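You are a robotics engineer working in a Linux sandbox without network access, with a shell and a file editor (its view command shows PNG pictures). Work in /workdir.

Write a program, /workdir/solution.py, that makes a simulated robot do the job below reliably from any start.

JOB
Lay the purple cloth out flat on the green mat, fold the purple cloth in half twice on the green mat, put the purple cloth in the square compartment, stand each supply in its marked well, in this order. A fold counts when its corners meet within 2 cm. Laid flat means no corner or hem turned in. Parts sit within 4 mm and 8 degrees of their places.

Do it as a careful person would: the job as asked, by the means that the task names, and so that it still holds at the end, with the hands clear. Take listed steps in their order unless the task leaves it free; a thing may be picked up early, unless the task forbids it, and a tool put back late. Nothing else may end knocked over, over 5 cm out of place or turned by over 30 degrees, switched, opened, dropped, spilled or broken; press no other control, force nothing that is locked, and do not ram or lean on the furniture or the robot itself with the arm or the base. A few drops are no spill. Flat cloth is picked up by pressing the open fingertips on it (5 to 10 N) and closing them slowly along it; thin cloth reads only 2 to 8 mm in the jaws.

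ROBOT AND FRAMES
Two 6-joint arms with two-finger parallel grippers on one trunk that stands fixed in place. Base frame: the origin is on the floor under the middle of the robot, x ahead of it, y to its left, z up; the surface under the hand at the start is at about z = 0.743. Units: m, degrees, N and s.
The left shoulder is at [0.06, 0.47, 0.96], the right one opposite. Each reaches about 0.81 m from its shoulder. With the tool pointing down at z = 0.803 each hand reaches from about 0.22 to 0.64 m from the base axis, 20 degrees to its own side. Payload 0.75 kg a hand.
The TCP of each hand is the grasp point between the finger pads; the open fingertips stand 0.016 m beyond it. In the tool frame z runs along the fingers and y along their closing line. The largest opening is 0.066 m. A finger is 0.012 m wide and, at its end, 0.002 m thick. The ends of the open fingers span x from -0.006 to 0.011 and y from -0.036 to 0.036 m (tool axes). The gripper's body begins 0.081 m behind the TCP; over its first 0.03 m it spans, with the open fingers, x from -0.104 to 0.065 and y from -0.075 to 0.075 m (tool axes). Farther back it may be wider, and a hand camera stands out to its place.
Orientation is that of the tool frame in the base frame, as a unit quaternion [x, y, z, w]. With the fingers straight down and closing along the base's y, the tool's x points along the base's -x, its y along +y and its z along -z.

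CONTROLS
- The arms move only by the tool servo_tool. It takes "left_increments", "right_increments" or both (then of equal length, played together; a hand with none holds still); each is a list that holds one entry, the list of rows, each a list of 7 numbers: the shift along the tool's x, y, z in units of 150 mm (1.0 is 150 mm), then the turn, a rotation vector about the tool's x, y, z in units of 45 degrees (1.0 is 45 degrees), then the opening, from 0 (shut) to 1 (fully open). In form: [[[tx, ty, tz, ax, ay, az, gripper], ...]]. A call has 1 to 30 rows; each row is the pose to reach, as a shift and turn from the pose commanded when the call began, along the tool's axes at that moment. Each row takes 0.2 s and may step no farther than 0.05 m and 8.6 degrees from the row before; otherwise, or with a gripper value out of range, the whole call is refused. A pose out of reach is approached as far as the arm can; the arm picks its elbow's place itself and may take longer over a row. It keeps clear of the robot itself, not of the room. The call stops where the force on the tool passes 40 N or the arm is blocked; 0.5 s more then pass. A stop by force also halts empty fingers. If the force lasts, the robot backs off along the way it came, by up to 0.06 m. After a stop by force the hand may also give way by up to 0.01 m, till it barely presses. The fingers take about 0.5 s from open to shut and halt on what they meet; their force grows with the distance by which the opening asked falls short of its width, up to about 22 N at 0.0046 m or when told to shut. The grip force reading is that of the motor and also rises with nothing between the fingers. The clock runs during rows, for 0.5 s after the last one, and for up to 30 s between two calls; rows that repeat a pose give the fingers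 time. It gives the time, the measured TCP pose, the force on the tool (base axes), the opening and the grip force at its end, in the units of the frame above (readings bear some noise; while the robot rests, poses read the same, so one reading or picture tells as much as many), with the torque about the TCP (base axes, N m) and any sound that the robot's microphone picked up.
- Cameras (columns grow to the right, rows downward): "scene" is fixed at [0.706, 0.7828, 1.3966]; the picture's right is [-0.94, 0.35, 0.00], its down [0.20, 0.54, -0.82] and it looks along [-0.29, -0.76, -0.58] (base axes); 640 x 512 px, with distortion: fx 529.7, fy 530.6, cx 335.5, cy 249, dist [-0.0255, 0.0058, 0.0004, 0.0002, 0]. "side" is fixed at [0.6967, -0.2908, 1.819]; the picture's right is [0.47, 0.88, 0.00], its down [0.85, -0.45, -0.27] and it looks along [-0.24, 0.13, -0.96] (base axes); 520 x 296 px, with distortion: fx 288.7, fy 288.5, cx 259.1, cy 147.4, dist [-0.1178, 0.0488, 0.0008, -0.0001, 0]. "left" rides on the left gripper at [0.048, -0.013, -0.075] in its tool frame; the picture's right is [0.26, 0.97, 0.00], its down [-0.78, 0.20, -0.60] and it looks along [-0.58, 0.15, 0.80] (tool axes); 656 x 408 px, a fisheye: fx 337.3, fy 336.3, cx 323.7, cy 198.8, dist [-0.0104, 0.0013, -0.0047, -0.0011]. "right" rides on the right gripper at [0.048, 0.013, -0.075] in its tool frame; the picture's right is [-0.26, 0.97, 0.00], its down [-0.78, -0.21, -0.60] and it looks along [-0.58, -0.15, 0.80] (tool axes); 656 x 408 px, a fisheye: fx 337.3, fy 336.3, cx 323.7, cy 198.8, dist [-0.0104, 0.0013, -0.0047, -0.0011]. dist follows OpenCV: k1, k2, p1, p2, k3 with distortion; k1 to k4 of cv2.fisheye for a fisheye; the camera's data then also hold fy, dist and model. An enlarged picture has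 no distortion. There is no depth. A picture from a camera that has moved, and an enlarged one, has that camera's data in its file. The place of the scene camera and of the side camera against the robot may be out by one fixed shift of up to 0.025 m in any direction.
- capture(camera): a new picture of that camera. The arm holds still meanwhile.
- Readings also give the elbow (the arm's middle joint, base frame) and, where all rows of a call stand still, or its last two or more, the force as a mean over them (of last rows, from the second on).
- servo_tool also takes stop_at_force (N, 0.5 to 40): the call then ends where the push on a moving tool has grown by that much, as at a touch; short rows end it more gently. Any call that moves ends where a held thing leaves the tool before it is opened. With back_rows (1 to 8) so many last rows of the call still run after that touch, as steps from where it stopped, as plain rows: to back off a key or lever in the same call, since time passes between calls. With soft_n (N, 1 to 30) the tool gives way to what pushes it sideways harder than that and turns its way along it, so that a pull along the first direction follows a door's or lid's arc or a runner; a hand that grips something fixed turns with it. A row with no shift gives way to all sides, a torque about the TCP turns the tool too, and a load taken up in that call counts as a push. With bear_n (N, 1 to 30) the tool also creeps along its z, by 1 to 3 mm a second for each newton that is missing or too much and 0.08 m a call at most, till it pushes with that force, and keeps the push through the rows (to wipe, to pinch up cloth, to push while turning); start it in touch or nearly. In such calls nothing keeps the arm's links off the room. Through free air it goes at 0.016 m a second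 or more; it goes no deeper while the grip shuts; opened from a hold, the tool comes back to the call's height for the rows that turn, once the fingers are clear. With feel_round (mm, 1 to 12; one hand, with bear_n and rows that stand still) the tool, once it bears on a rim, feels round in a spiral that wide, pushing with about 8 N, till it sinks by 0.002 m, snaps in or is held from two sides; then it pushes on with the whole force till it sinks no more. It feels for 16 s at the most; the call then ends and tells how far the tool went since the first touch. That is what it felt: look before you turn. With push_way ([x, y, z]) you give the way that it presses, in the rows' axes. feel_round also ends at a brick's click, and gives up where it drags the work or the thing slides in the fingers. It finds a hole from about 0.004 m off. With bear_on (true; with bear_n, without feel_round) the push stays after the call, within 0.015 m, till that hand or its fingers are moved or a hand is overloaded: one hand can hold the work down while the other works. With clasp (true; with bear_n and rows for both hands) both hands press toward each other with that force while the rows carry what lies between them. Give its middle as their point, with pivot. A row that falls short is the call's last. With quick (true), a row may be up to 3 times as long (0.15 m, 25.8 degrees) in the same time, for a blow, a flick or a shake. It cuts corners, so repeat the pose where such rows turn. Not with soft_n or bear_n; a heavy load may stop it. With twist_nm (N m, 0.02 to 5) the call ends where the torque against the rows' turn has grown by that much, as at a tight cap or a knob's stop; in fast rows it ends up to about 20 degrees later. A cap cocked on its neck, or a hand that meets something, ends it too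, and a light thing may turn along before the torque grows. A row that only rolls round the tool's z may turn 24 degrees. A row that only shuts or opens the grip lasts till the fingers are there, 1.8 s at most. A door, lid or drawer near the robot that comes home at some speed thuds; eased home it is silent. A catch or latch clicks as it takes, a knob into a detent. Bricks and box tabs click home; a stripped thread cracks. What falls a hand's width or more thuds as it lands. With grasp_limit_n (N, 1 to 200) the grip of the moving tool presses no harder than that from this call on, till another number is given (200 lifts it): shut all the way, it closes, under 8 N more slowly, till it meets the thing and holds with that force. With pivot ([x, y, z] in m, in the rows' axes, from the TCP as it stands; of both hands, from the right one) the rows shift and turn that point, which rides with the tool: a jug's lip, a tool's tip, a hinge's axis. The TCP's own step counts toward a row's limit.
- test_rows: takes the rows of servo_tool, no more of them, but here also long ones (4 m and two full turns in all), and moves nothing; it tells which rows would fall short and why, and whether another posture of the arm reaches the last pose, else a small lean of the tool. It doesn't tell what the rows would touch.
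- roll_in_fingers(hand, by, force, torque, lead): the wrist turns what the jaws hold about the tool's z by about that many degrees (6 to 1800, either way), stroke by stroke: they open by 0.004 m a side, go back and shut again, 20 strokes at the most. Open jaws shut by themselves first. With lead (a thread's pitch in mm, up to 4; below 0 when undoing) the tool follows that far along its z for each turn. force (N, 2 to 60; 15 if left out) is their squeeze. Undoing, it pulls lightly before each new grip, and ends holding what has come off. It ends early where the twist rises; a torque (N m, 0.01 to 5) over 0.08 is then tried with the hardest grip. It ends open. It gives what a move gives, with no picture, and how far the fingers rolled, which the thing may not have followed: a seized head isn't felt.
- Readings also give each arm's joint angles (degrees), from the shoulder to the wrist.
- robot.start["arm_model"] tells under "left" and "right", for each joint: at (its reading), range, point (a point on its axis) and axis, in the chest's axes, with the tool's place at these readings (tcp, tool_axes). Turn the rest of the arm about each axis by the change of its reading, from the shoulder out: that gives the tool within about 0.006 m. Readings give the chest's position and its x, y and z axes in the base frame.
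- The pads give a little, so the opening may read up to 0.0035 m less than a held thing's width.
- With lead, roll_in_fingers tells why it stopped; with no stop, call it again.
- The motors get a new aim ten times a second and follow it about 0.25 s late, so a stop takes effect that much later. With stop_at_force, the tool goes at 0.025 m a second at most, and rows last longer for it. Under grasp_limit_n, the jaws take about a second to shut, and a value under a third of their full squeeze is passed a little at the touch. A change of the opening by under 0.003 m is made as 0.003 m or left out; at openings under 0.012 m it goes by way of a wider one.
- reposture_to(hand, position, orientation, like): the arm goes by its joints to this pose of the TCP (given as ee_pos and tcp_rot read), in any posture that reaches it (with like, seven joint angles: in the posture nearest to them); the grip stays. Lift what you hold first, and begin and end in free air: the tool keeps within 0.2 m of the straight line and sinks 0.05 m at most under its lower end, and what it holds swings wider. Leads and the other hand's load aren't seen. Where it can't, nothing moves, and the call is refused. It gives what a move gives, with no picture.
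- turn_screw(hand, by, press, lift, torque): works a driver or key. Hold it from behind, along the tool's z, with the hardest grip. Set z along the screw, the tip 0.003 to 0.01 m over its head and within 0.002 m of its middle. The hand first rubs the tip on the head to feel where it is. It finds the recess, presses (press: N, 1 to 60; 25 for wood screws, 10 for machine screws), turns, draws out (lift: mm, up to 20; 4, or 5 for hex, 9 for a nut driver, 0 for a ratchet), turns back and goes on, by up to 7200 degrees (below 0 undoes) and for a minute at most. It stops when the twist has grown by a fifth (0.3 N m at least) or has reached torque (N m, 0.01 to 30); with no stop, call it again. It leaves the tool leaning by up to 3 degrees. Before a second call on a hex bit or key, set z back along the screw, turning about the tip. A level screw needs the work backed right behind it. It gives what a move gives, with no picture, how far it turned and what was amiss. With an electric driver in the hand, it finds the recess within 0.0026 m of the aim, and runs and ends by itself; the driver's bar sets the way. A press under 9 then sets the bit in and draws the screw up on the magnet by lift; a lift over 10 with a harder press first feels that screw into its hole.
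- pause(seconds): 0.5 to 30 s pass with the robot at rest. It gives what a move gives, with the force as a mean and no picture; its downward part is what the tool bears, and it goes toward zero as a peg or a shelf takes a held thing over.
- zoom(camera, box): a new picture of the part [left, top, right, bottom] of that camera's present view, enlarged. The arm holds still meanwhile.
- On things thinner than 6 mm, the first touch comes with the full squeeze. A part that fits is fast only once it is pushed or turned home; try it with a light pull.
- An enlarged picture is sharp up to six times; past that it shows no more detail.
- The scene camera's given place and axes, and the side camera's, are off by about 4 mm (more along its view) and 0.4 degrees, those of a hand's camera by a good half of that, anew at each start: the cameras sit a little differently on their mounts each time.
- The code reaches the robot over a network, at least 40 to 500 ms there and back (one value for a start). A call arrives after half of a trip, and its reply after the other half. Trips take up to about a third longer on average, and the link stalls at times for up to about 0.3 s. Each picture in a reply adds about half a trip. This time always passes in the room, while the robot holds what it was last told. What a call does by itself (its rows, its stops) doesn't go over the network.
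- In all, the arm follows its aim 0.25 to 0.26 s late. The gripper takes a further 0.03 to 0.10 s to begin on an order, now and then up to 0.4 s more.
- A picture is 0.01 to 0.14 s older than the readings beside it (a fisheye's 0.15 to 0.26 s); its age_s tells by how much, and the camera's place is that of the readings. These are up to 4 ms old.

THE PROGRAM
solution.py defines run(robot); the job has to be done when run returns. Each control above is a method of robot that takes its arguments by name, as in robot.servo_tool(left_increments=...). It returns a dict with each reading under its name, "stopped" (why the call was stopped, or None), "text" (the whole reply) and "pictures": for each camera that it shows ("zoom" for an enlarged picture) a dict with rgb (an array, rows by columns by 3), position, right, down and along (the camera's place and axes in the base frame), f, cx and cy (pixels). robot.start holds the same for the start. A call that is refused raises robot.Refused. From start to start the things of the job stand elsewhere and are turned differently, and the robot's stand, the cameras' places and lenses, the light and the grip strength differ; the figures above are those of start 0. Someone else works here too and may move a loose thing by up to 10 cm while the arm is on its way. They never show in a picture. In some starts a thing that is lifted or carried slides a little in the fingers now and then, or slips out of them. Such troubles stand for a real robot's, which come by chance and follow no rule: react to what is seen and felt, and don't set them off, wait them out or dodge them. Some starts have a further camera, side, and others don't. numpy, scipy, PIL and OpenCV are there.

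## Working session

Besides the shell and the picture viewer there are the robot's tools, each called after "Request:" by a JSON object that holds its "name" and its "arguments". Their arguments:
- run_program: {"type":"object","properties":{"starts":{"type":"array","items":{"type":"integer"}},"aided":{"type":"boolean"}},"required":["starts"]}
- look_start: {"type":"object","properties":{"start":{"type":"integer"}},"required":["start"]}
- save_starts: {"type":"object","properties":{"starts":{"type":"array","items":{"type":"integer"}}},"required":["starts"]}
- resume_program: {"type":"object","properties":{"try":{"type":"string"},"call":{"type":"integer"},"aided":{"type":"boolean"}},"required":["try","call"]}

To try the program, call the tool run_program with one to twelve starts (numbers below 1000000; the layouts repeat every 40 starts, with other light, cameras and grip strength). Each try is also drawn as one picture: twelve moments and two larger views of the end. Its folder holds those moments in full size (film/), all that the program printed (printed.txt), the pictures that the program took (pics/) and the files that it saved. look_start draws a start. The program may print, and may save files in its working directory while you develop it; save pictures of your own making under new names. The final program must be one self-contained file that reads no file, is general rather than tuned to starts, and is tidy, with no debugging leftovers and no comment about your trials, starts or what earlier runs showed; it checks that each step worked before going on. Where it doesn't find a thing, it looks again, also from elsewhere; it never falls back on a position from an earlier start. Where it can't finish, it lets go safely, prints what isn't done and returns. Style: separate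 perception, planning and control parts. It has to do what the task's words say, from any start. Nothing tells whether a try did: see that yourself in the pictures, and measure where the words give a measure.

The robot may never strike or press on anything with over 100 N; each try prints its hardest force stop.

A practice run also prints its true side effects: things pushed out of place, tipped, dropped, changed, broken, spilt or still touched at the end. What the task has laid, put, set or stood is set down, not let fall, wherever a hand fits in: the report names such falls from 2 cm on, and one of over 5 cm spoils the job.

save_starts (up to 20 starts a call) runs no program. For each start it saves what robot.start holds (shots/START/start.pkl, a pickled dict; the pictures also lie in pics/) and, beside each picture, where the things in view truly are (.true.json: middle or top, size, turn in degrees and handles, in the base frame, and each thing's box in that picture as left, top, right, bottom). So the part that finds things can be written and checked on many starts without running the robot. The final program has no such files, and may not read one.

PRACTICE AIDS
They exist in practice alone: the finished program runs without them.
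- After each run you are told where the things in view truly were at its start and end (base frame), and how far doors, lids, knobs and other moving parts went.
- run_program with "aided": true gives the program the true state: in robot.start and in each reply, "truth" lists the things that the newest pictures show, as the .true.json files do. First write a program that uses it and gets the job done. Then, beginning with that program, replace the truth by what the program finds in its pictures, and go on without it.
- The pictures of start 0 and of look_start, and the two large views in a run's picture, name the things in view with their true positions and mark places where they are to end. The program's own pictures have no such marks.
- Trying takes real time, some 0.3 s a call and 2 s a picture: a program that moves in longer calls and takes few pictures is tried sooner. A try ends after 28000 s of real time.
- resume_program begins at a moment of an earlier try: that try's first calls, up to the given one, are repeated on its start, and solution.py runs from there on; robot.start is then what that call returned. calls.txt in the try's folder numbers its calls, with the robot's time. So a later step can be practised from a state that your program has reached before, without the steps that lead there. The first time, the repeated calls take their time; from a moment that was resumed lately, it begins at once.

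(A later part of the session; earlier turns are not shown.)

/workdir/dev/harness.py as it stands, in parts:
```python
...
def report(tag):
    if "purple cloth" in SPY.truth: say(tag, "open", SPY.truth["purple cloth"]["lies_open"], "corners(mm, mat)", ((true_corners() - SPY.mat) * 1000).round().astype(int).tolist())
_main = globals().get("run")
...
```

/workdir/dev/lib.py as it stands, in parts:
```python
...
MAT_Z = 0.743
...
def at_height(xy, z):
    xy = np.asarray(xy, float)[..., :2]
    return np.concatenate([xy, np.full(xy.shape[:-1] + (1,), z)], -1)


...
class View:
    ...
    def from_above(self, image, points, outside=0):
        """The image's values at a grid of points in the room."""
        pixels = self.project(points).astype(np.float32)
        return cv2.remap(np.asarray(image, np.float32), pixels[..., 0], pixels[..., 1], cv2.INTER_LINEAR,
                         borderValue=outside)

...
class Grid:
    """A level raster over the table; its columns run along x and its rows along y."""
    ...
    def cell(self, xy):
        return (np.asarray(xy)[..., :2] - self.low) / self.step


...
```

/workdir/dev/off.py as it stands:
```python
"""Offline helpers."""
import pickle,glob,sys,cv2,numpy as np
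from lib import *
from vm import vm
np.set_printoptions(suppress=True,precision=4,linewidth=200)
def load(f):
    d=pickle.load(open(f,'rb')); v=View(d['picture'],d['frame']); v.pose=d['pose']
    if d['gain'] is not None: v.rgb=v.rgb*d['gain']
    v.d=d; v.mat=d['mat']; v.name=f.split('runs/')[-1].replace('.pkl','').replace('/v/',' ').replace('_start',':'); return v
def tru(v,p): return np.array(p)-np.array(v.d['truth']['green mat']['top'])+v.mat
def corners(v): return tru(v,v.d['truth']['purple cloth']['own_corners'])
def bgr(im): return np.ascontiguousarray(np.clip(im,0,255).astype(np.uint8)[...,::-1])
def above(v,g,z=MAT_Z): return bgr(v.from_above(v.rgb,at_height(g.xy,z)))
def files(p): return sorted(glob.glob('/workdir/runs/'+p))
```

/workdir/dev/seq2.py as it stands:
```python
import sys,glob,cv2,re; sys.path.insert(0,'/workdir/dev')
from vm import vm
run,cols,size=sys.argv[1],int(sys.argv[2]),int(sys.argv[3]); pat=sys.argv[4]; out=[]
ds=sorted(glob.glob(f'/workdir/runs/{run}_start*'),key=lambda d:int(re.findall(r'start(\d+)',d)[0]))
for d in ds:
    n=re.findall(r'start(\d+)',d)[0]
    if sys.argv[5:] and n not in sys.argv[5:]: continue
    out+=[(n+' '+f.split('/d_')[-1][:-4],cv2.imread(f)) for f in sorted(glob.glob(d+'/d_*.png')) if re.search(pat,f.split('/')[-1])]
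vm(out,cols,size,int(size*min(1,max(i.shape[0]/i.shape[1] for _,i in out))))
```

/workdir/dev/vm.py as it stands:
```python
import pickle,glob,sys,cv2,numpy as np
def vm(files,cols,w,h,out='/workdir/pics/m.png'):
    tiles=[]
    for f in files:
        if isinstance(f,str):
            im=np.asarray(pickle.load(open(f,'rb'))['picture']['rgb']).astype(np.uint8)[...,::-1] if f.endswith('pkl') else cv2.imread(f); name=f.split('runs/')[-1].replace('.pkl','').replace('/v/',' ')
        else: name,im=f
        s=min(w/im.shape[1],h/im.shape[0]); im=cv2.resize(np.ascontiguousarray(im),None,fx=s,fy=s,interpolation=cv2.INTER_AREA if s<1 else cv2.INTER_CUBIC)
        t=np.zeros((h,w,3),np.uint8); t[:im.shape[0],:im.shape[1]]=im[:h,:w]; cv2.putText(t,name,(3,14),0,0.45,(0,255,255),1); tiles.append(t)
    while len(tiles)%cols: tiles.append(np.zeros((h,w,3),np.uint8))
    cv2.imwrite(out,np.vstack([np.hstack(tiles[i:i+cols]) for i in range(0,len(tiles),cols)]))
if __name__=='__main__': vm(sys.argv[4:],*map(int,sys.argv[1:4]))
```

View /workdir/pics/m.png

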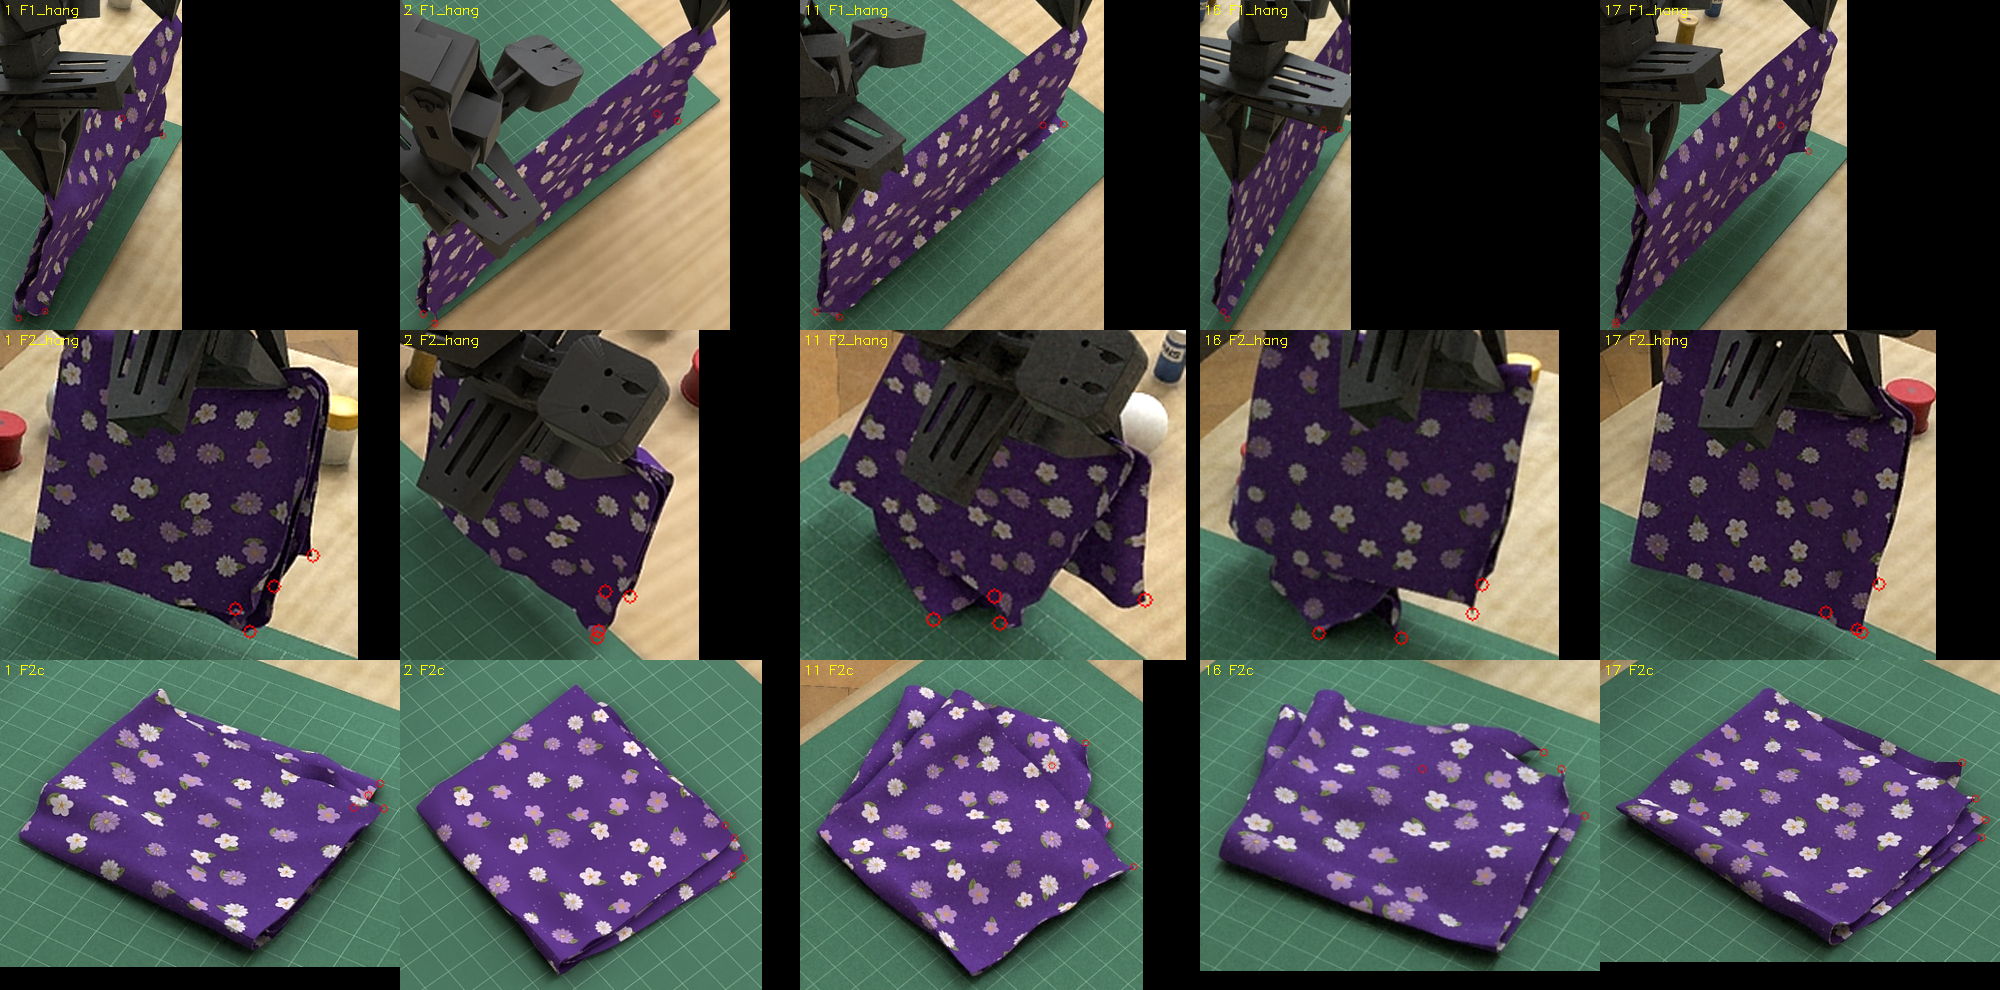

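```bash
cd /workdir/dev; cat > lg.sh <<'E'
#!/bin/bash
# lg.sh RUN START FROM TO
awk -v a=$3 -v b=$4 '{n=substr($1,3)+0} n>=a && n<=b' /workdir/runs/$1_start$2*/log.txt 2>/dev/null >/dev/null
awk -v a=$3 -v b=$4 '{n=substr($1,3)+0} n>=a && n<=b' $(ls -d /workdir/runs/$1_start$2 /workdir/runs/$1_start$2_* 2>/dev/null | head -1)/log.txt | sed -E 's/ r[0-9]+\]/]/; s/\(the readings are from after the stop\)//; s/; the commanded pose is now the measured one//; s/the force on the tool passed its limit at/F/; s/REPLY servo_tool//; s/corners\(mm, mat\)//' | cut -c1-${5:-170}
E
chmod +x lg.sh; ./lg.sh 010 8 112 130; ./lg.sh 010 5 88 100; python3 - <<'E'
import pickle
for s,rng in ((8,range(117,126)),(5,range(94,100))):
    for n,name,kw,r in pickle.load(open(f'/workdir/runs/010_start{s}/log.pkl','rb')):
        if n in rng and 'right_ee_pos' in r: print(n,name[:5],r['right_ee_pos'],r['right_joint angles'],r['right_force'],r['left_force'],r['right_opening'])
E
python3 seq2.py 010 10 200 '_S_|_D_'
```

```text
[#112 239s]   force [6.6, 6.5] level [-0.2, 0.2]
[#113 241s] slid [[-10.3, 5.3, 6.2], [-12.4, -3.5, 6.3]]
[#115 245s] D_xout open 0.96  [[152, -168, 10], [160, 160, 15], [-148, 173, 7], [-170, -153, 18]]
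[#115 245s] RES drag [21, 32, 41, 3] short [5, 5] 0.96
[#115 245s] CHECKPOINT flat1
[#119 254s] touch {'l': [0.8, -0.6, 1.7], 'r': [-0.3, 0.5, 0.7]} [6.8, 19.1]
[#121 256s]   force [14.1, 8.6] level [0.5, -0.2]
[#122 260s] pinched [(0.0018, -94, 0), (0.0016, 86, 0)]
[#123 261s]  ['stopped in row 3 (right hand): F 49 N ']
[#124 262s]  ['stopped in row 3 (right hand): F 48 N ']
[#125 264s]  ['stopped in row 3 (right hand): F 49 N ']
[#126 265s]  ['stopped in row 3 (right hand): F 49 N ']
[#126 265s]   taut 0.355 0.2 [0.0018, 0.0016]
[#127 266s]  ['stopped in row 3 (right hand): F 48 N ']
[#127 266s] laid {'l': [-300.2, -29.8, 62.8], 'r': [-280.5, 9.6, 3.5]} 1.0 0.6 [0.0018, 0.0016]
[#128 268s]  ['stopped in row 4 (right hand): F 45 N ']
[#88 202s] pinched [(0.0022, -67, 8), (0.0026, 98, 0)]
[#90 205s]   taut 0.317 7.5 [0.0022, 0.0026]
[#91 209s] laid {'l': [-0.5, -6.1, -0.1], 'r': [-1.6, -0.5, -3.7]} 1.0 -0.8 [0.0022, 0.0026]
[#94 215s] R open 0.8  [[15, -232, 0], [-77, 90, 1], [231, 178, 17], [163, -112, 7]]
[#97 223s]  ['stopped in row 3 (right hand): F 40 N ']
[#98 224s]  ['stopped in row 2 (right hand): F 51 N ']
[#98 224s] RES pinchfail ys [(0.0442, [-9, -8, -5]), (0.0445, [-14, -4, -21])]
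117 servo [0.3668, -0.1756, 0.7754] [43.4, 31.1, 0.0, 103.6, 1.2, 43.5, -43.3] [-0.3, 1.0, 0.1] [0.4, -0.3, 1.1] 0.0439
118 servo [0.3661, -0.1766, 0.7751] [43.6, 31.1, 0.0, 103.6, 0.6, 43.8, -42.9] [-0.6, -2.2, 0.3] [1.5, -1.1, 0.1] 0.0439
119 servo [0.3655, -0.1763, 0.7603] [43.5, 32.9, 0.0, 104.1, 1.2, 41.2, -43.5] [-0.1, -0.6, 19.1] [0.1, -1.2, 6.8] 0.0434
120 servo [0.3653, -0.1764, 0.7604] [43.5, 32.9, 0.0, 104.1, 1.2, 41.2, -43.4] [-3.6, -1.5, 14.4] [1.9, -2.7, 12.7] 0.0437
121 servo [0.3652, -0.1764, 0.7605] [43.5, 32.9, 0.0, 104.0, 1.1, 41.4, -43.4] [-4.4, -2.8, 8.6] [1.7, -1.9, 14.1] 0.0437
122 servo [0.3657, -0.1801, 0.7672] [43.3, 32.7, 0.0, 102.7, 0.7, 45.1, -43.4] [13.7, 10.6, -19.7] [1.6, -2.0, -4.0] 0.0016
123 servo [0.3694, -0.1852, 0.771] [42.8, 32.4, 0.0, 102.1, -0.5, 46.8, -42.3] [4.7, 3.8, -7.9] [1.3, -2.5, 1.9] 0.0016
124 servo [0.3656, -0.1871, 0.7701] [43.1, 32.2, 0.0, 102.9, -0.8, 46.5, -41.7] [4.5, 3.2, -8.8] [-4.0, 1.1, 0.7] 0.0016
125 servo [0.3642, -0.1878, 0.7704] [43.2, 32.0, 0.0, 103.2, -1.1, 46.4, -41.2] [3.1, 1.5, -9.8] [-4.0, 3.7, 0.9] 0.0016
95 servo [0.4065, -0.2714, 0.7802] [30.4, 29.0, 0.0, 106.6, -1.5, 46.8, 11.6] [-9.2, -4.5, 19.8] [-1.3, 2.8, -0.1] 0.0448
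96 servo [0.4069, -0.2711, 0.7802] [30.4, 28.9, 0.0, 106.6, -1.6, 46.6, 11.9] [-12.2, -6.4, 27.9] [0.7, 0.1, 0.8] 0.0451
97 servo [0.4069, -0.2711, 0.7803] [30.5, 28.9, 0.0, 106.6, -1.7, 46.7, 12.0] [-2.3, -1.9, 5.0] [1.1, -0.1, -0.3] 0.0445
98 servo [0.4075, -0.2707, 0.7805] [30.5, 28.6, 0.0, 107.0, -1.9, 45.9, 12.8] [-3.6, -1.5, -0.3] [-2.2, 2.1, -1.5] 0.0445
99 servo [0.3629, -0.5044, 1.0098] [-4.7, -7.2, 0.0, 108.0, -2.8, 82.6, -8.2] [1.7, -0.2, -2.7] [-4.1, -0.6, -1.8] 0.0445
```

View /workdir/pics/m.png

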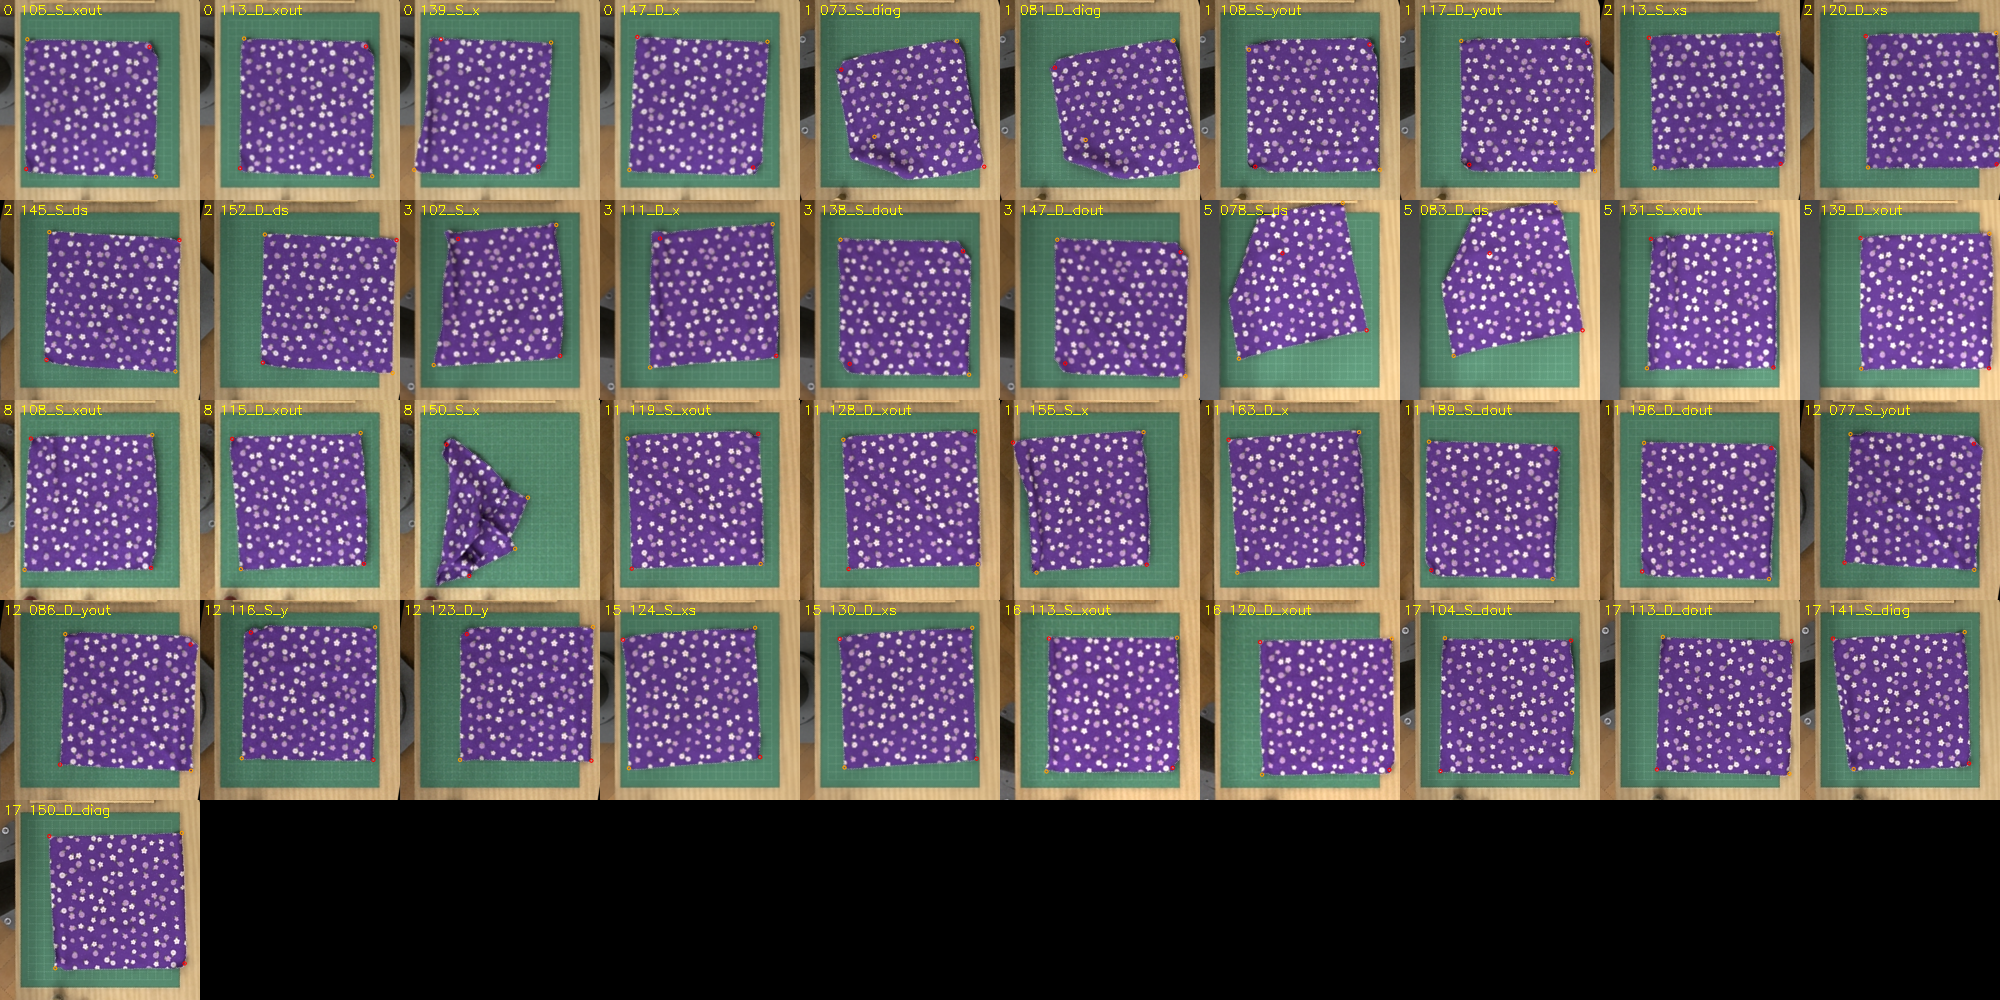

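```bash
cd /workdir/dev; ./lg.sh 010 8 94 111; ./lg.sh 010 8 129 152; python3 - <<'E'
from off import *
fs=[f for f in files('010_start8/d_*.png') if int(f.split('/d_')[1][:3])>=100]
vm([(f.split('/d_')[1],cv2.imread(f)) for f in fs][:18],6,330,330)
E
```

```text
[#95 207s] touch {'l': [0.1, -0.9, 1.9], 'r': [0.3, 0.7, 0.9]} [9.0, 11.8]
[#95 207s]   force [9.0, 11.8] level [0.3, -0.4]
[#96 211s] pinched [(0.0018, -92, 0), (0.0018, 89, 0)]
[#99 217s]   taut 0.338 8.1 [0.0018, 0.0018]
[#100 221s] laid {'l': [-1.3, -4.8, 2.6], 'r': [0.5, 5.1, 3.6]} -1.0 5.7 [0.0018, 0.0018]
[#103 223s] touch {'l': [-0.7, -5.5, 5.0], 'r': [-0.2, 5.6, 3.7]} [8.5, 4.5]
[#105 225s]   force [7.0, 5.5] level [0.4, -0.5]
[#108 231s] S_xout open 0.96  [[131, -163, 15], [128, 170, 15], [-189, 175, 6], [-173, -154, 14]]
[#108 231s] RES xout [(0.0018, [2, 10, 17]), (0.0018, [1, -1, 20])] short [-6, 17] 0.96
[#110 237s] touch {'l': [2.6, -1.3, 5.3], 'r': [1.2, 2.0, 4.1]} [6.5, 8.5]
[#132 274s] R open 0.71  [[119, -115, 11], [49, 211, 15], [-59, 158, 3], [-109, -149, 16]]
[#136 282s] touch {'l': [-0.2, -0.3, 3.2], 'r': [-0.3, 0.4, 1.6]} [2.8, 3.2]
[#137 284s]   force [13.1, 12.6] level [0.3, -1.1]
[#138 289s] pinched [(0.0021, -64, 0), (0.0036, 98, 0)]
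[#139 290s]  ['stopped in row 5 (right hand): F 40 N ']
[#140 292s]  ['stopped in row 5 (right hand): F 40 N ']
[#141 294s]  ['stopped in row 5 (right hand): the arm was blocked']
[#141 294s]   taut 0.323 1.6 [0.0018, 0.0005]
[#142 296s]  ['stopped in row 5 (right hand): the held thing left the tool']
[#142 296s] laid {'l': [226.7, -57.6, 213.9], 'r': [184.6, 7.4, 150.3]} -1.0 3.7 [0.0021, 0.0]
[#145 299s] touch {'l': [15.4, 2.5, 15.2], 'r': [4.2, 5.9, 10.5]} [1.9, 2.5]
[#145 299s]   force [1.9, 2.5] level [0.9, -1.7]
[#150 308s] S_x open 0.43  [[70, -6, 11], [-77, 190, 12], [38, 122, 1], [-134, -139, 25]]
[#150 308s] RES x [(0.0021, [-4, 6, -1]), (0.0036, [-12, -9, -4])] short [327, 125] 0.43
[#152 308s] 0 after trail: area 0.47 open 0.43  [[70, -6, 11], [-77, 190, 12], [38, 122, 1], [-134, -139, 25]]
```

View /workdir/pics/m.png

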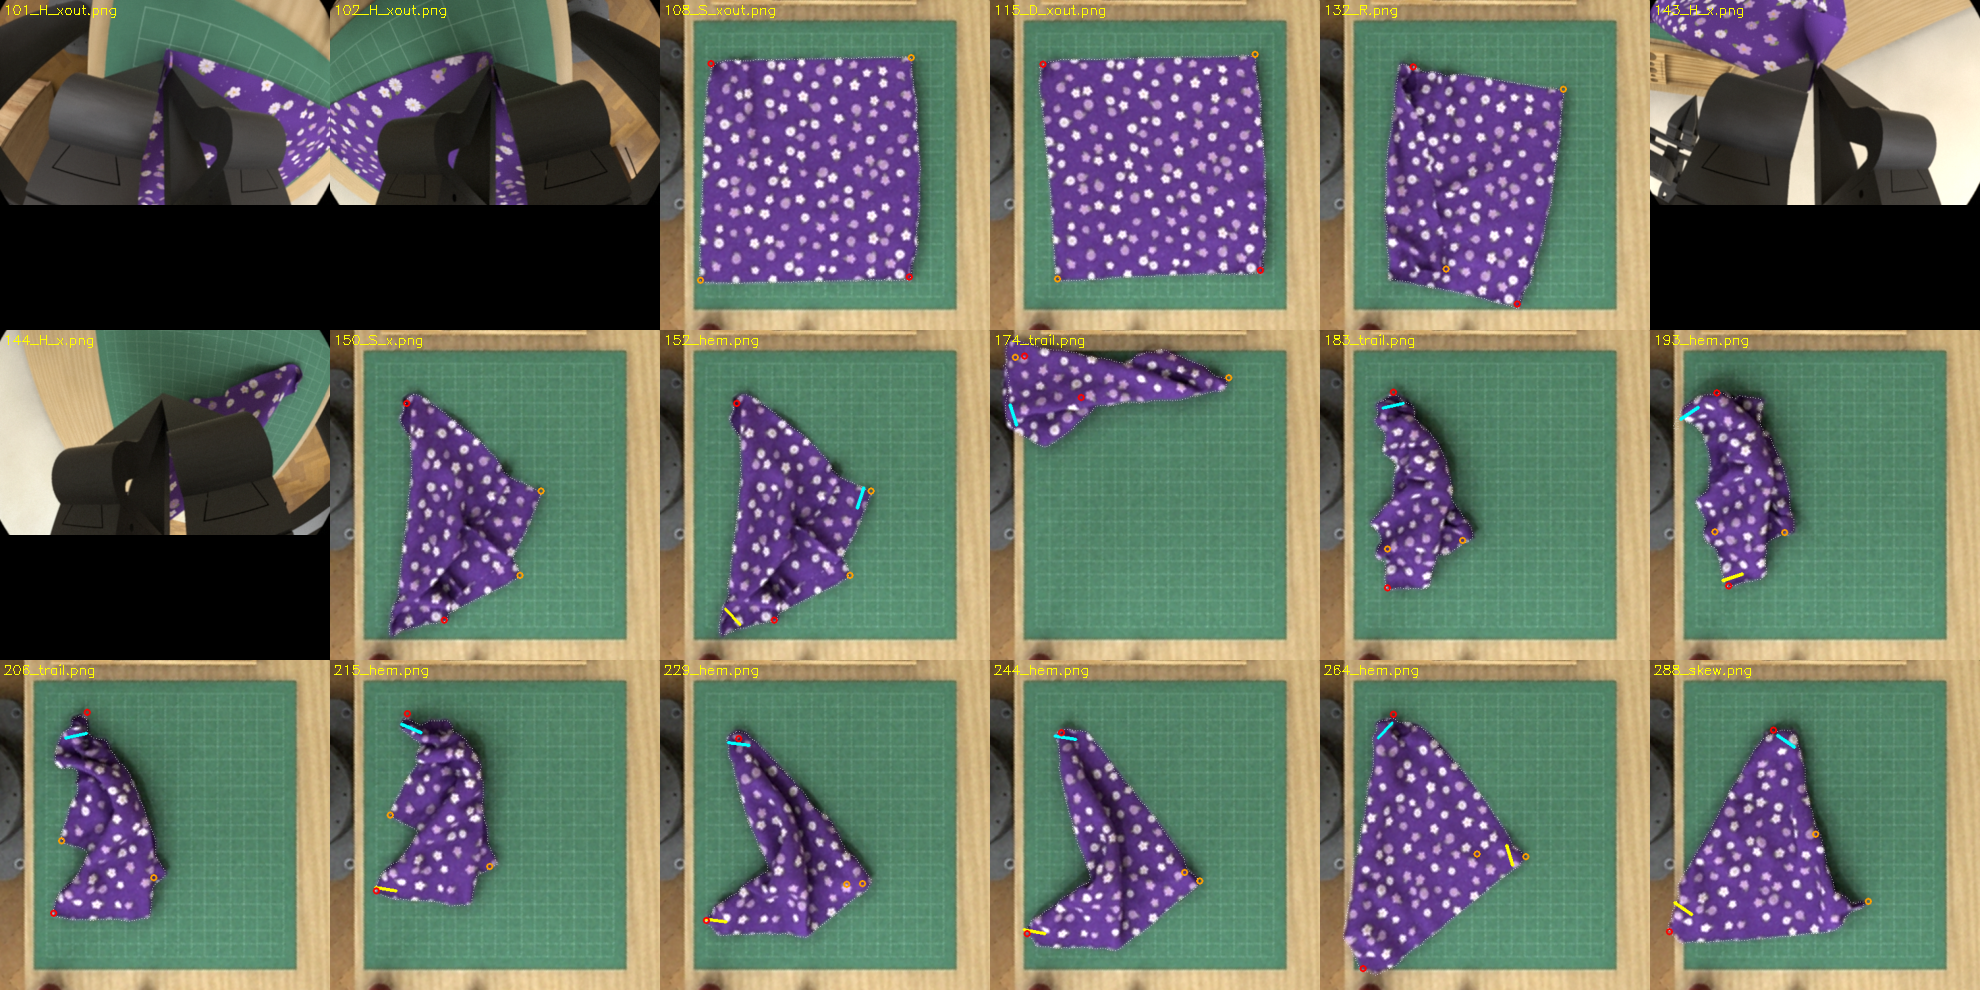

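```bash
cd /workdir/dev; python3 - <<'E'
import pickle,numpy as np
for s,rng in ((16,range(108,125)),(11,range(115,135)),(12,range(48,62))):
    print(s)
    for n,name,kw,r in pickle.load(open(f'/workdir/runs/010_start{s}/log.pkl','rb')):
        t=[t for t in r.get('truth',[]) if 'cloth' in t['name']]
        if n in rng and t and name=='servo_tool': print(' ',n,r.get('time'),((np.array(t[0]['own_corners'])[:,2]-0.743)*1000).round().astype(int).tolist(),end=';')
    print()
E
for s in 0 1 2 3 4 5 11 12 15 16 17; do echo $s $(grep -hE " (S_|D_|R |F1_t)|after" ../runs/010_start$s/log.txt | grep -v REPLY| python3 -c "
import sys,re
for l in sys.stdin:
    c=eval(l[l.index('[['):]); o=float(re.findall(r'open ([0-9.]+)',l)[0]); n=l.split('] ')[1].split()[0][:2]
    if o>0.85 or n=='F1': print(n+':'+','.join(str(p[2]) for p in c),end=' ')
"); done; python3 seq2.py 010 6 328 '_H_x' 0 2 11 15 16 5
```

```text
16
  108 205.0 [14, 17, 1, 1];  109 205.8 [14, 17, 1, 1];  110 206.5 [14, 17, 1, 1];  111 208.3 [14, 17, 2, 1];  112 212.3 [14, 17, 1, 1];  114 216.4 [14, 17, 1, 1];  115 217.6 [14, 17, 1, 1];  116 218.7 [14, 17, 1, 1];  117 219.7 [14, 17, 1, 1];  118 221.5 [8, 15, 1, 1];  119 225.4 [8, 15, 1, 1];  121 229.5 [8, 15, 1, 1];  122 230.7 [8, 15, 1, 1];  123 231.9 [8, 15, 1, 1];  124 233.4 [8, 15, 1, 1];
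11
  115 241.4 [16, 7, 14, 4];  116 242.6 [16, 7, 14, 4];  117 244.8 [18, 4, 14, 4];  118 248.8 [17, 4, 14, 4];  120 253.8 [17, 4, 14, 5];  121 255.2 [17, 4, 14, 6];  122 256.7 [17, 4, 14, 5];  123 257.9 [17, 4, 13, 6];  124 259.0 [17, 4, 13, 6];  125 260.0 [17, 4, 13, 7];  126 262.0 [17, 4, 13, 4];  127 266.1 [17, 4, 14, 1];  129 271.0 [17, 4, 14, 1];  130 272.4 [17, 4, 14, 1];  131 273.6 [17, 4, 14, 1];  132 278.0 [35, 12, 14, 1];  133 280.9 [361, 337, 35, 39];  134 281.9 [362, 339, 38, 38];
12
  48 75.7 [1, 1, 11, 1];  49 79.7 [1, 1, 10, 1];  52 84.2 [1, 1, 10, 1];  53 85.5 [1, 1, 10, 1];  54 86.4 [1, 1, 10, 1];  55 87.2 [1, 1, 9, 1];  56 87.9 [1, 1, 9, 1];  57 91.9 [1, 1, 56, 17];  58 94.5 [52, 88, 377, 339];  59 95.2 [53, 93, 381, 342];  60 98.6 [1, 9, 35, 3];  61 100.5 [1, 9, 9, -1];
0 4:9,17,8,1 R:2,1,16,3 S_:1,1,4,19 D_:1,1,3,19 R:12,17,2,1 S_:12,18,-2,1 D_:11,10,1,1 F1:11,13,4,11
1 S_:15,1,1,-2 D_:15,1,1,-2 S_:1,18,5,18 D_:1,13,1,21 F1:14,20,12,1
2 R:3,10,13,1 S_:12,14,16,3 D_:11,10,12,3 R:-2,1,1,6 S_:1,1,1,9 D_:-2,1,1,6 F1:14,9,10,17
3 S_:9,9,1,15 D_:6,1,1,15 R:2,2,21,1 S_:1,21,10,1 D_:1,16,10,1 F1:7,19,16,4
4 2:1,1,11,3 F1:15,7,18,2
5 R:-2,0,1,1 S_:-1,1,6,1 D_:2,1,6,1 R:11,12,9,14 S_:15,15,11,14 D_:11,12,11,12 F1:18,17,6,1
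11 4:1,7,1,18 R:13,2,15,-2 S_:17,4,14,4 D_:17,4,14,1 R:18,15,1,9 S_:17,15,1,0 D_:17,15,1,5 R:5,1,15,13 S_:11,1,15,14 D_:11,1,15,12 F1:1,12,20,15
12 1:1,1,10,1 R:1,9,10,17 S_:3,5,13,19 D_:2,6,10,7 R:11,15,1,1 S_:1,1,1,1 D_:2,-2,1,1 F1:18,6,7,6
15 R:2,20,3,28 S_:5,1,5,15 D_:1,1,4,14 F1:1,1,1,1
16 2:1,1,1,1 R:1,1,19,13 R:11,14,1,1 S_:14,17,1,1 D_:8,15,1,1 F1:20,24,9,11
17 3:-2,-2,12,2 R:10,11,3,11 S_:13,9,7,14 D_:13,9,3,9 R:14,26,4,1 S_:1,16,1,1 D_:-2,18,1,1 F1:2,17,8,1
```

View /workdir/pics/m.png

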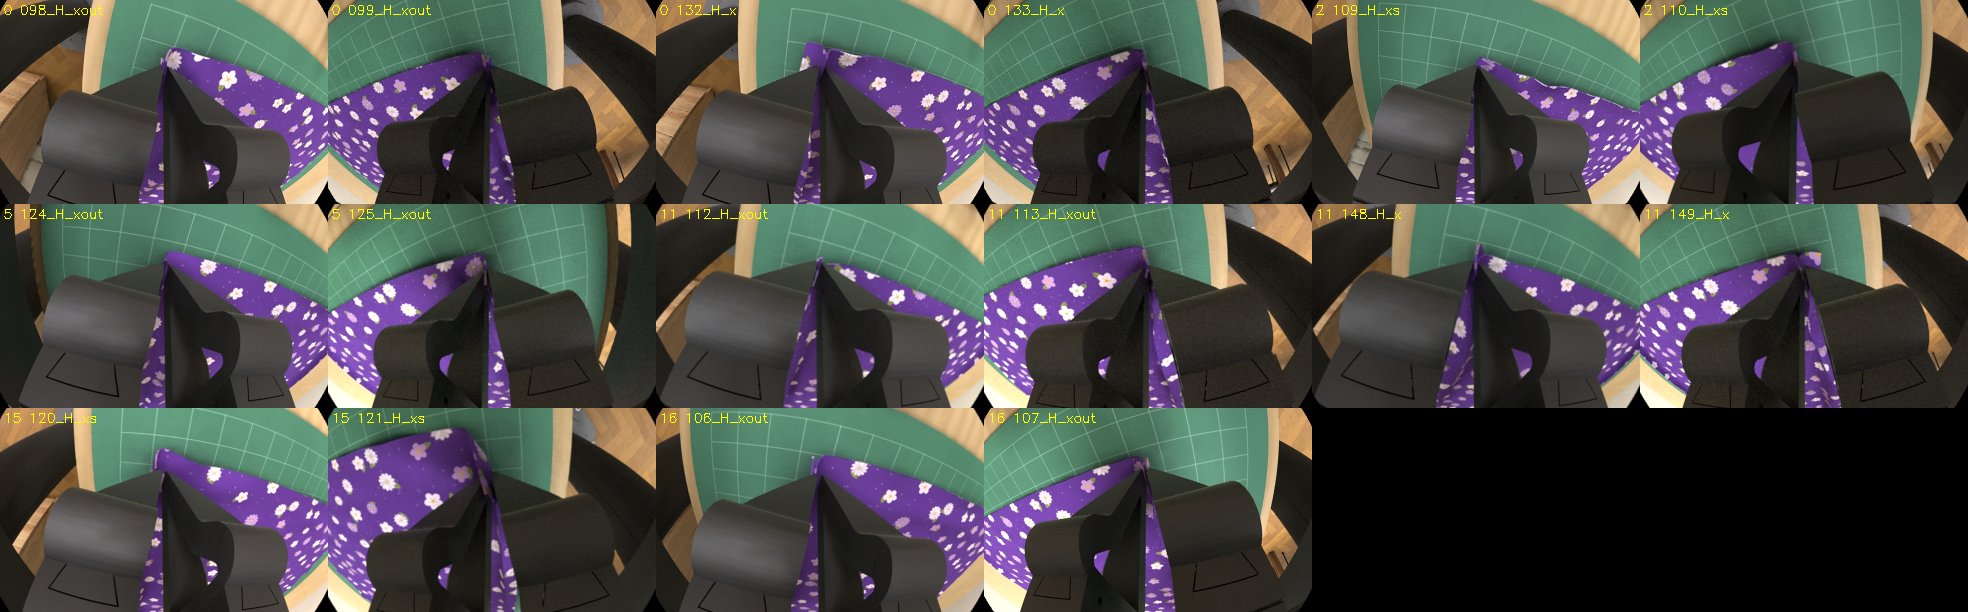

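```bash
cd /workdir/dev; for s in 1 2 4 5 11 16 17 0 3 12 15; do echo "== $s"; sed -n '/CHECKPOINT fold1/,$p' ../runs/010_start$s/log.txt | grep -E "force|pinched|F2_[12]|box|REPLY" | grep -v RES| sed -E 's/^\[[^]]*\] //; s/corners\(mm, mat\)//' | cut -c1-110 | tr '\n' ';'; echo; done
```

```text
== 1
  force [11.5, 8.3] level [-0.3, 0.8];pinched [(0.0025, 0, 38), (0.0038, 0, 4)];F2_2 open 0.27  [[81, 138, 1], [77, 106, 1], [96, 99, 14], [81, 116, 6]];  force [10.0] level [0.7];pinched [(0.007, -5, 0)];box open 0.27  [[90, -254, 5], [92, -253, 3], [108, -299, 10], [85, -278, 8]];
== 2
  force [9.5, 13.3] level [-0.2, 0.3];pinched [(0.003, 4, 38), (0.0038, 4, 5)];F2_2 open 0.27  [[83, 101, 12], [72, 102, 13], [96, 101, 1], [101, 85, 1]];  force [12.3] level [0.6];pinched [(0.0032, -2, 0)];box open 0.26  [[92, -272, 12], [74, -265, 17], [98, -262, 5], [100, -261, 3]];
== 4
  force [8.5, 12.8] level [-0.6, 0.5];pinched [(0.0032, 3, 38), (0.0019, 3, 3)];F2_2 open 0.34  [[38, 73, 1], [17, 97, 12], [-198, 118, 4], [-92, 125, 1]];  force [13.5] level [0.5];pinched [(0.0022, 0, 0)];box open 0.28  [[104, -297, 12], [103, -306, 15], [-87, -228, 27], [30, -240, 22]];
== 5
  force [12.7, 8.8] level [-0.2, 0.3];pinched [(0.0038, 0, 38), (0.0042, 0, 5)];F2_2 open 0.28  [[156, 77, 1], [128, 86, 25], [134, 103, 7], [138, 101, 7]];  force [9.4] level [0.8];pinched [(0.0035, -7, 0)];box open 0.26  [[114, -285, 3], [92, -298, 24], [94, -284, 9], [96, -281, 7]];
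== 11
  force [13.4, 8.9] level [-0.4, 0.6];pinched [(0.0033, 0, 38), (0.0093, 0, 3)];F2_2 open 0.32  [[-61, 120, 1], [-54, 147, 13], [43, 89, 11], [4, 111, 1]];  force [10.2] level [0.7];pinched [(0.0026, 0, 0)];box open 0.3  [[8, -213, 16], [27, -231, 37], [125, -293, 12], [98, -257, 3]];
== 16
  force [12.4, 8.7] level [-0.4, 0.7];pinched [(0.0106, 5, 38), (0.0084, 5, 3)];F2_2 open 0.3  [[70, 118, 4], [45, 136, 17], [24, 164, 4], [-31, 108, 1]];  force [11.4] level [0.5];pinched [(0.0076, 4, 0)];box open 0.27  [[127, -289, 3], [107, -287, 22], [91, -238, 34], [46, -228, 5]];
== 17
  force [12.7, 12.2] level [-0.1, 0.3];pinched [(0.0039, 0, 38), (0.0036, 0, 0)];F2_2 open 0.28  [[81, 77, 1], [65, 91, 15], [42, 114, 18], [75, 91, 3]];  force [12.4] level [0.5];pinched [(0.0036, -3, 0)];box open 0.25  [[89, -263, 4], [79, -284, 16], [54, -269, 26], [87, -275, 7]];
== 0
  force [11.7] level [0.2];pinched [(0.0092, -1, 0)];F2_1 open 0.23  [[-57, 71, 10], [-46, 29, 7], [-23, 126, 2], [-104, -84, 1]];  force [11.0] level [0.7];pinched [(0.0019, -2, 0)];box open 0.32  [[72, -248, 24], [78, -292, 8], [72, -156, 1], [-12, -202, 1]];
== 3
  force [11.3] level [0.5];pinched [(0.0085, 0, 0)];F2_1 open 0.26  [[-26, -1, 3], [50, 91, 4], [47, 114, 33], [12, 164, 12]];  force [13.5] level [0.6];pinched [(0.0023, 2, 0)];box open 0.31  [[-10, -243, 4], [84, -297, 5], [101, -303, 11], [-15, -172, 11]];
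== 12
  force [11.0] level [0.3];pinched [(0.0036, -1, 0)];F2_1 open 0.26  [[45, 94, 1], [70, 76, 5], [67, 92, 12], [46, 107, 1]];  force [13.3] level [0.7];pinched [(0.0026, -3, 0)];box open 0.25  [[70, -251, 20], [81, -293, 16], [88, -265, 22], [77, -240, 22]];
== 15
  force [9.3] level [0.3];pinched [(0.0034, 3, 0)];F2_1 open 0.25  [[33, 33, 1], [-11, 46, 7], [7, 63, 8], [2, 58, 4]];  force [13.1] level [0.6];pinched [(0.003, -1, 0)];box open 0.25  [[112, -278, 8], [65, -291, 9], [91, -274, 14], [88, -276, 10]];
```

```bash
cd /workdir/dev; python3 - <<'E'
from off import *
for n in (1,2,5,17,12,15):
    for pat in ('F1_hang','F1_t*','F2_hang','F2_[12]'):
        f=files(f'010_start{n}/d_*{pat}.png')[0]; k=f.split('/d_')[1][:3]; v=load(files(f'010_start{n}/v/{k}_*.pkl')[0]); c=corners(v)
        o=v.d['tips']['right'][:3,3] if 'hang' in pat else v.mat
        print(n,pat,((c-o)*1000).round().astype(int).tolist(), ((v.d['tips']['left'][:3,3]-o)*1000).round() if 'hang' in pat else '')
out=[]
for n in (1,2,5,17,12,15):
    f=files(f'010_start{n}/d_*F2_[12].png')[0]; k=f.split('/d_')[1][:3]; v=load(files(f'010_start{n}/v/{k}_*.pkl')[0]); c=corners(v); g=Grid(c.mean(0)-0.07,0.125,0.0004); im=bgr(v.from_above(v.rgb*1.5,at_height(g.xy,MAT_Z+.004)))
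    for i,p in enumerate(c): cv2.putText(im,str(i),tuple(int(x) for x in g.cell(p)+[-5,5]),0,0.7,(0,255,255),2)
    out.append((str(n),im))
vm(out,6,330,330)
E
```

```text
1 F1_hang [[0, -4, -152], [20, 1, -133], [30, 319, -136], [-16, 307, -124]] [  1. 305.  13.]
1 F1_t* [[71, -169, 14], [61, -160, 20], [80, 158, 12], [74, 158, 1]] 
1 F2_hang [[25, -28, -150], [14, -32, -135], [39, 23, -117], [28, -10, -125]] [-129.   -1.   -6.]
1 F2_[12] [[81, 138, 1], [77, 106, 1], [96, 99, 14], [81, 116, 6]] 
2 F1_hang [[20, 325, -150], [3, 311, -145], [18, -10, -146], [30, -6, -149]] [ -3. 308.  -1.]
2 F1_t* [[72, 162, 14], [62, 148, 9], [88, -173, 10], [91, -170, 17]] 
2 F2_hang [[20, 33, -133], [6, 28, -140], [22, 8, -147], [26, -1, -142]] [-131.  -11.    5.]
2 F2_[12] [[83, 101, 12], [72, 102, 13], [96, 101, 1], [101, 85, 1]] 
5 F1_hang [[17, -16, -142], [11, 321, -143], [-19, 321, -155], [-15, -9, -148]] [  1. 310.  -1.]
5 F1_t* [[123, -189, 18], [124, 147, 17], [137, 148, 6], [137, -185, 1]] 
5 F2_hang [[29, -43, -129], [26, 32, -121], [27, 10, -144], [27, -5, -148]] [-128.   -2.   -2.]
5 F2_[12] [[156, 77, 1], [128, 86, 25], [134, 103, 7], [138, 101, 7]] 
17 F1_hang [[3, -14, -147], [26, 315, -142], [-12, 324, -132], [-1, -6, -154]] [  1. 309.   3.]
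17 F1_t* [[67, -175, 2], [63, 157, 17], [51, 166, 8], [67, -169, 1]] 
17 F2_hang [[37, -29, -131], [25, 12, -122], [0, 1, -151], [33, -28, -132]] [-132.    0.    5.]
17 F2_[12] [[81, 77, 1], [65, 91, 15], [42, 114, 18], [75, 91, 3]] 
12 F1_hang [[25, -15, -150], [9, 319, -150], [4, 319, -155], [13, 3, -141]] [ -2. 307.  -3.]
12 F1_t* [[65, -196, 18], [76, 136, 6], [72, 139, 7], [49, -180, 6]] 
12 F2_hang [[60, 13, -155], [79, 12, -131], [78, 13, -134], [62, 17, -149]] [-78. 385.  90.]
12 F2_[12] [[45, 94, 1], [70, 76, 5], [67, 92, 12], [46, 107, 1]] 
15 F1_hang [[32, -13, -149], [8, 313, -144], [-10, 326, -142], [-10, 2, -153]] [ -1. 306.  -2.]
15 F1_t* [[28, -221, 1], [15, 111, 1], [5, 122, 1], [-18, -172, 1]] 
15 F2_hang [[122, -12, -115], [48, 45, -128], [94, 36, -136], [81, 24, -125]] [-65. 377.  89.]
15 F2_[12] [[33, 33, 1], [-11, 46, 7], [7, 63, 8], [2, 58, 4]] 
```

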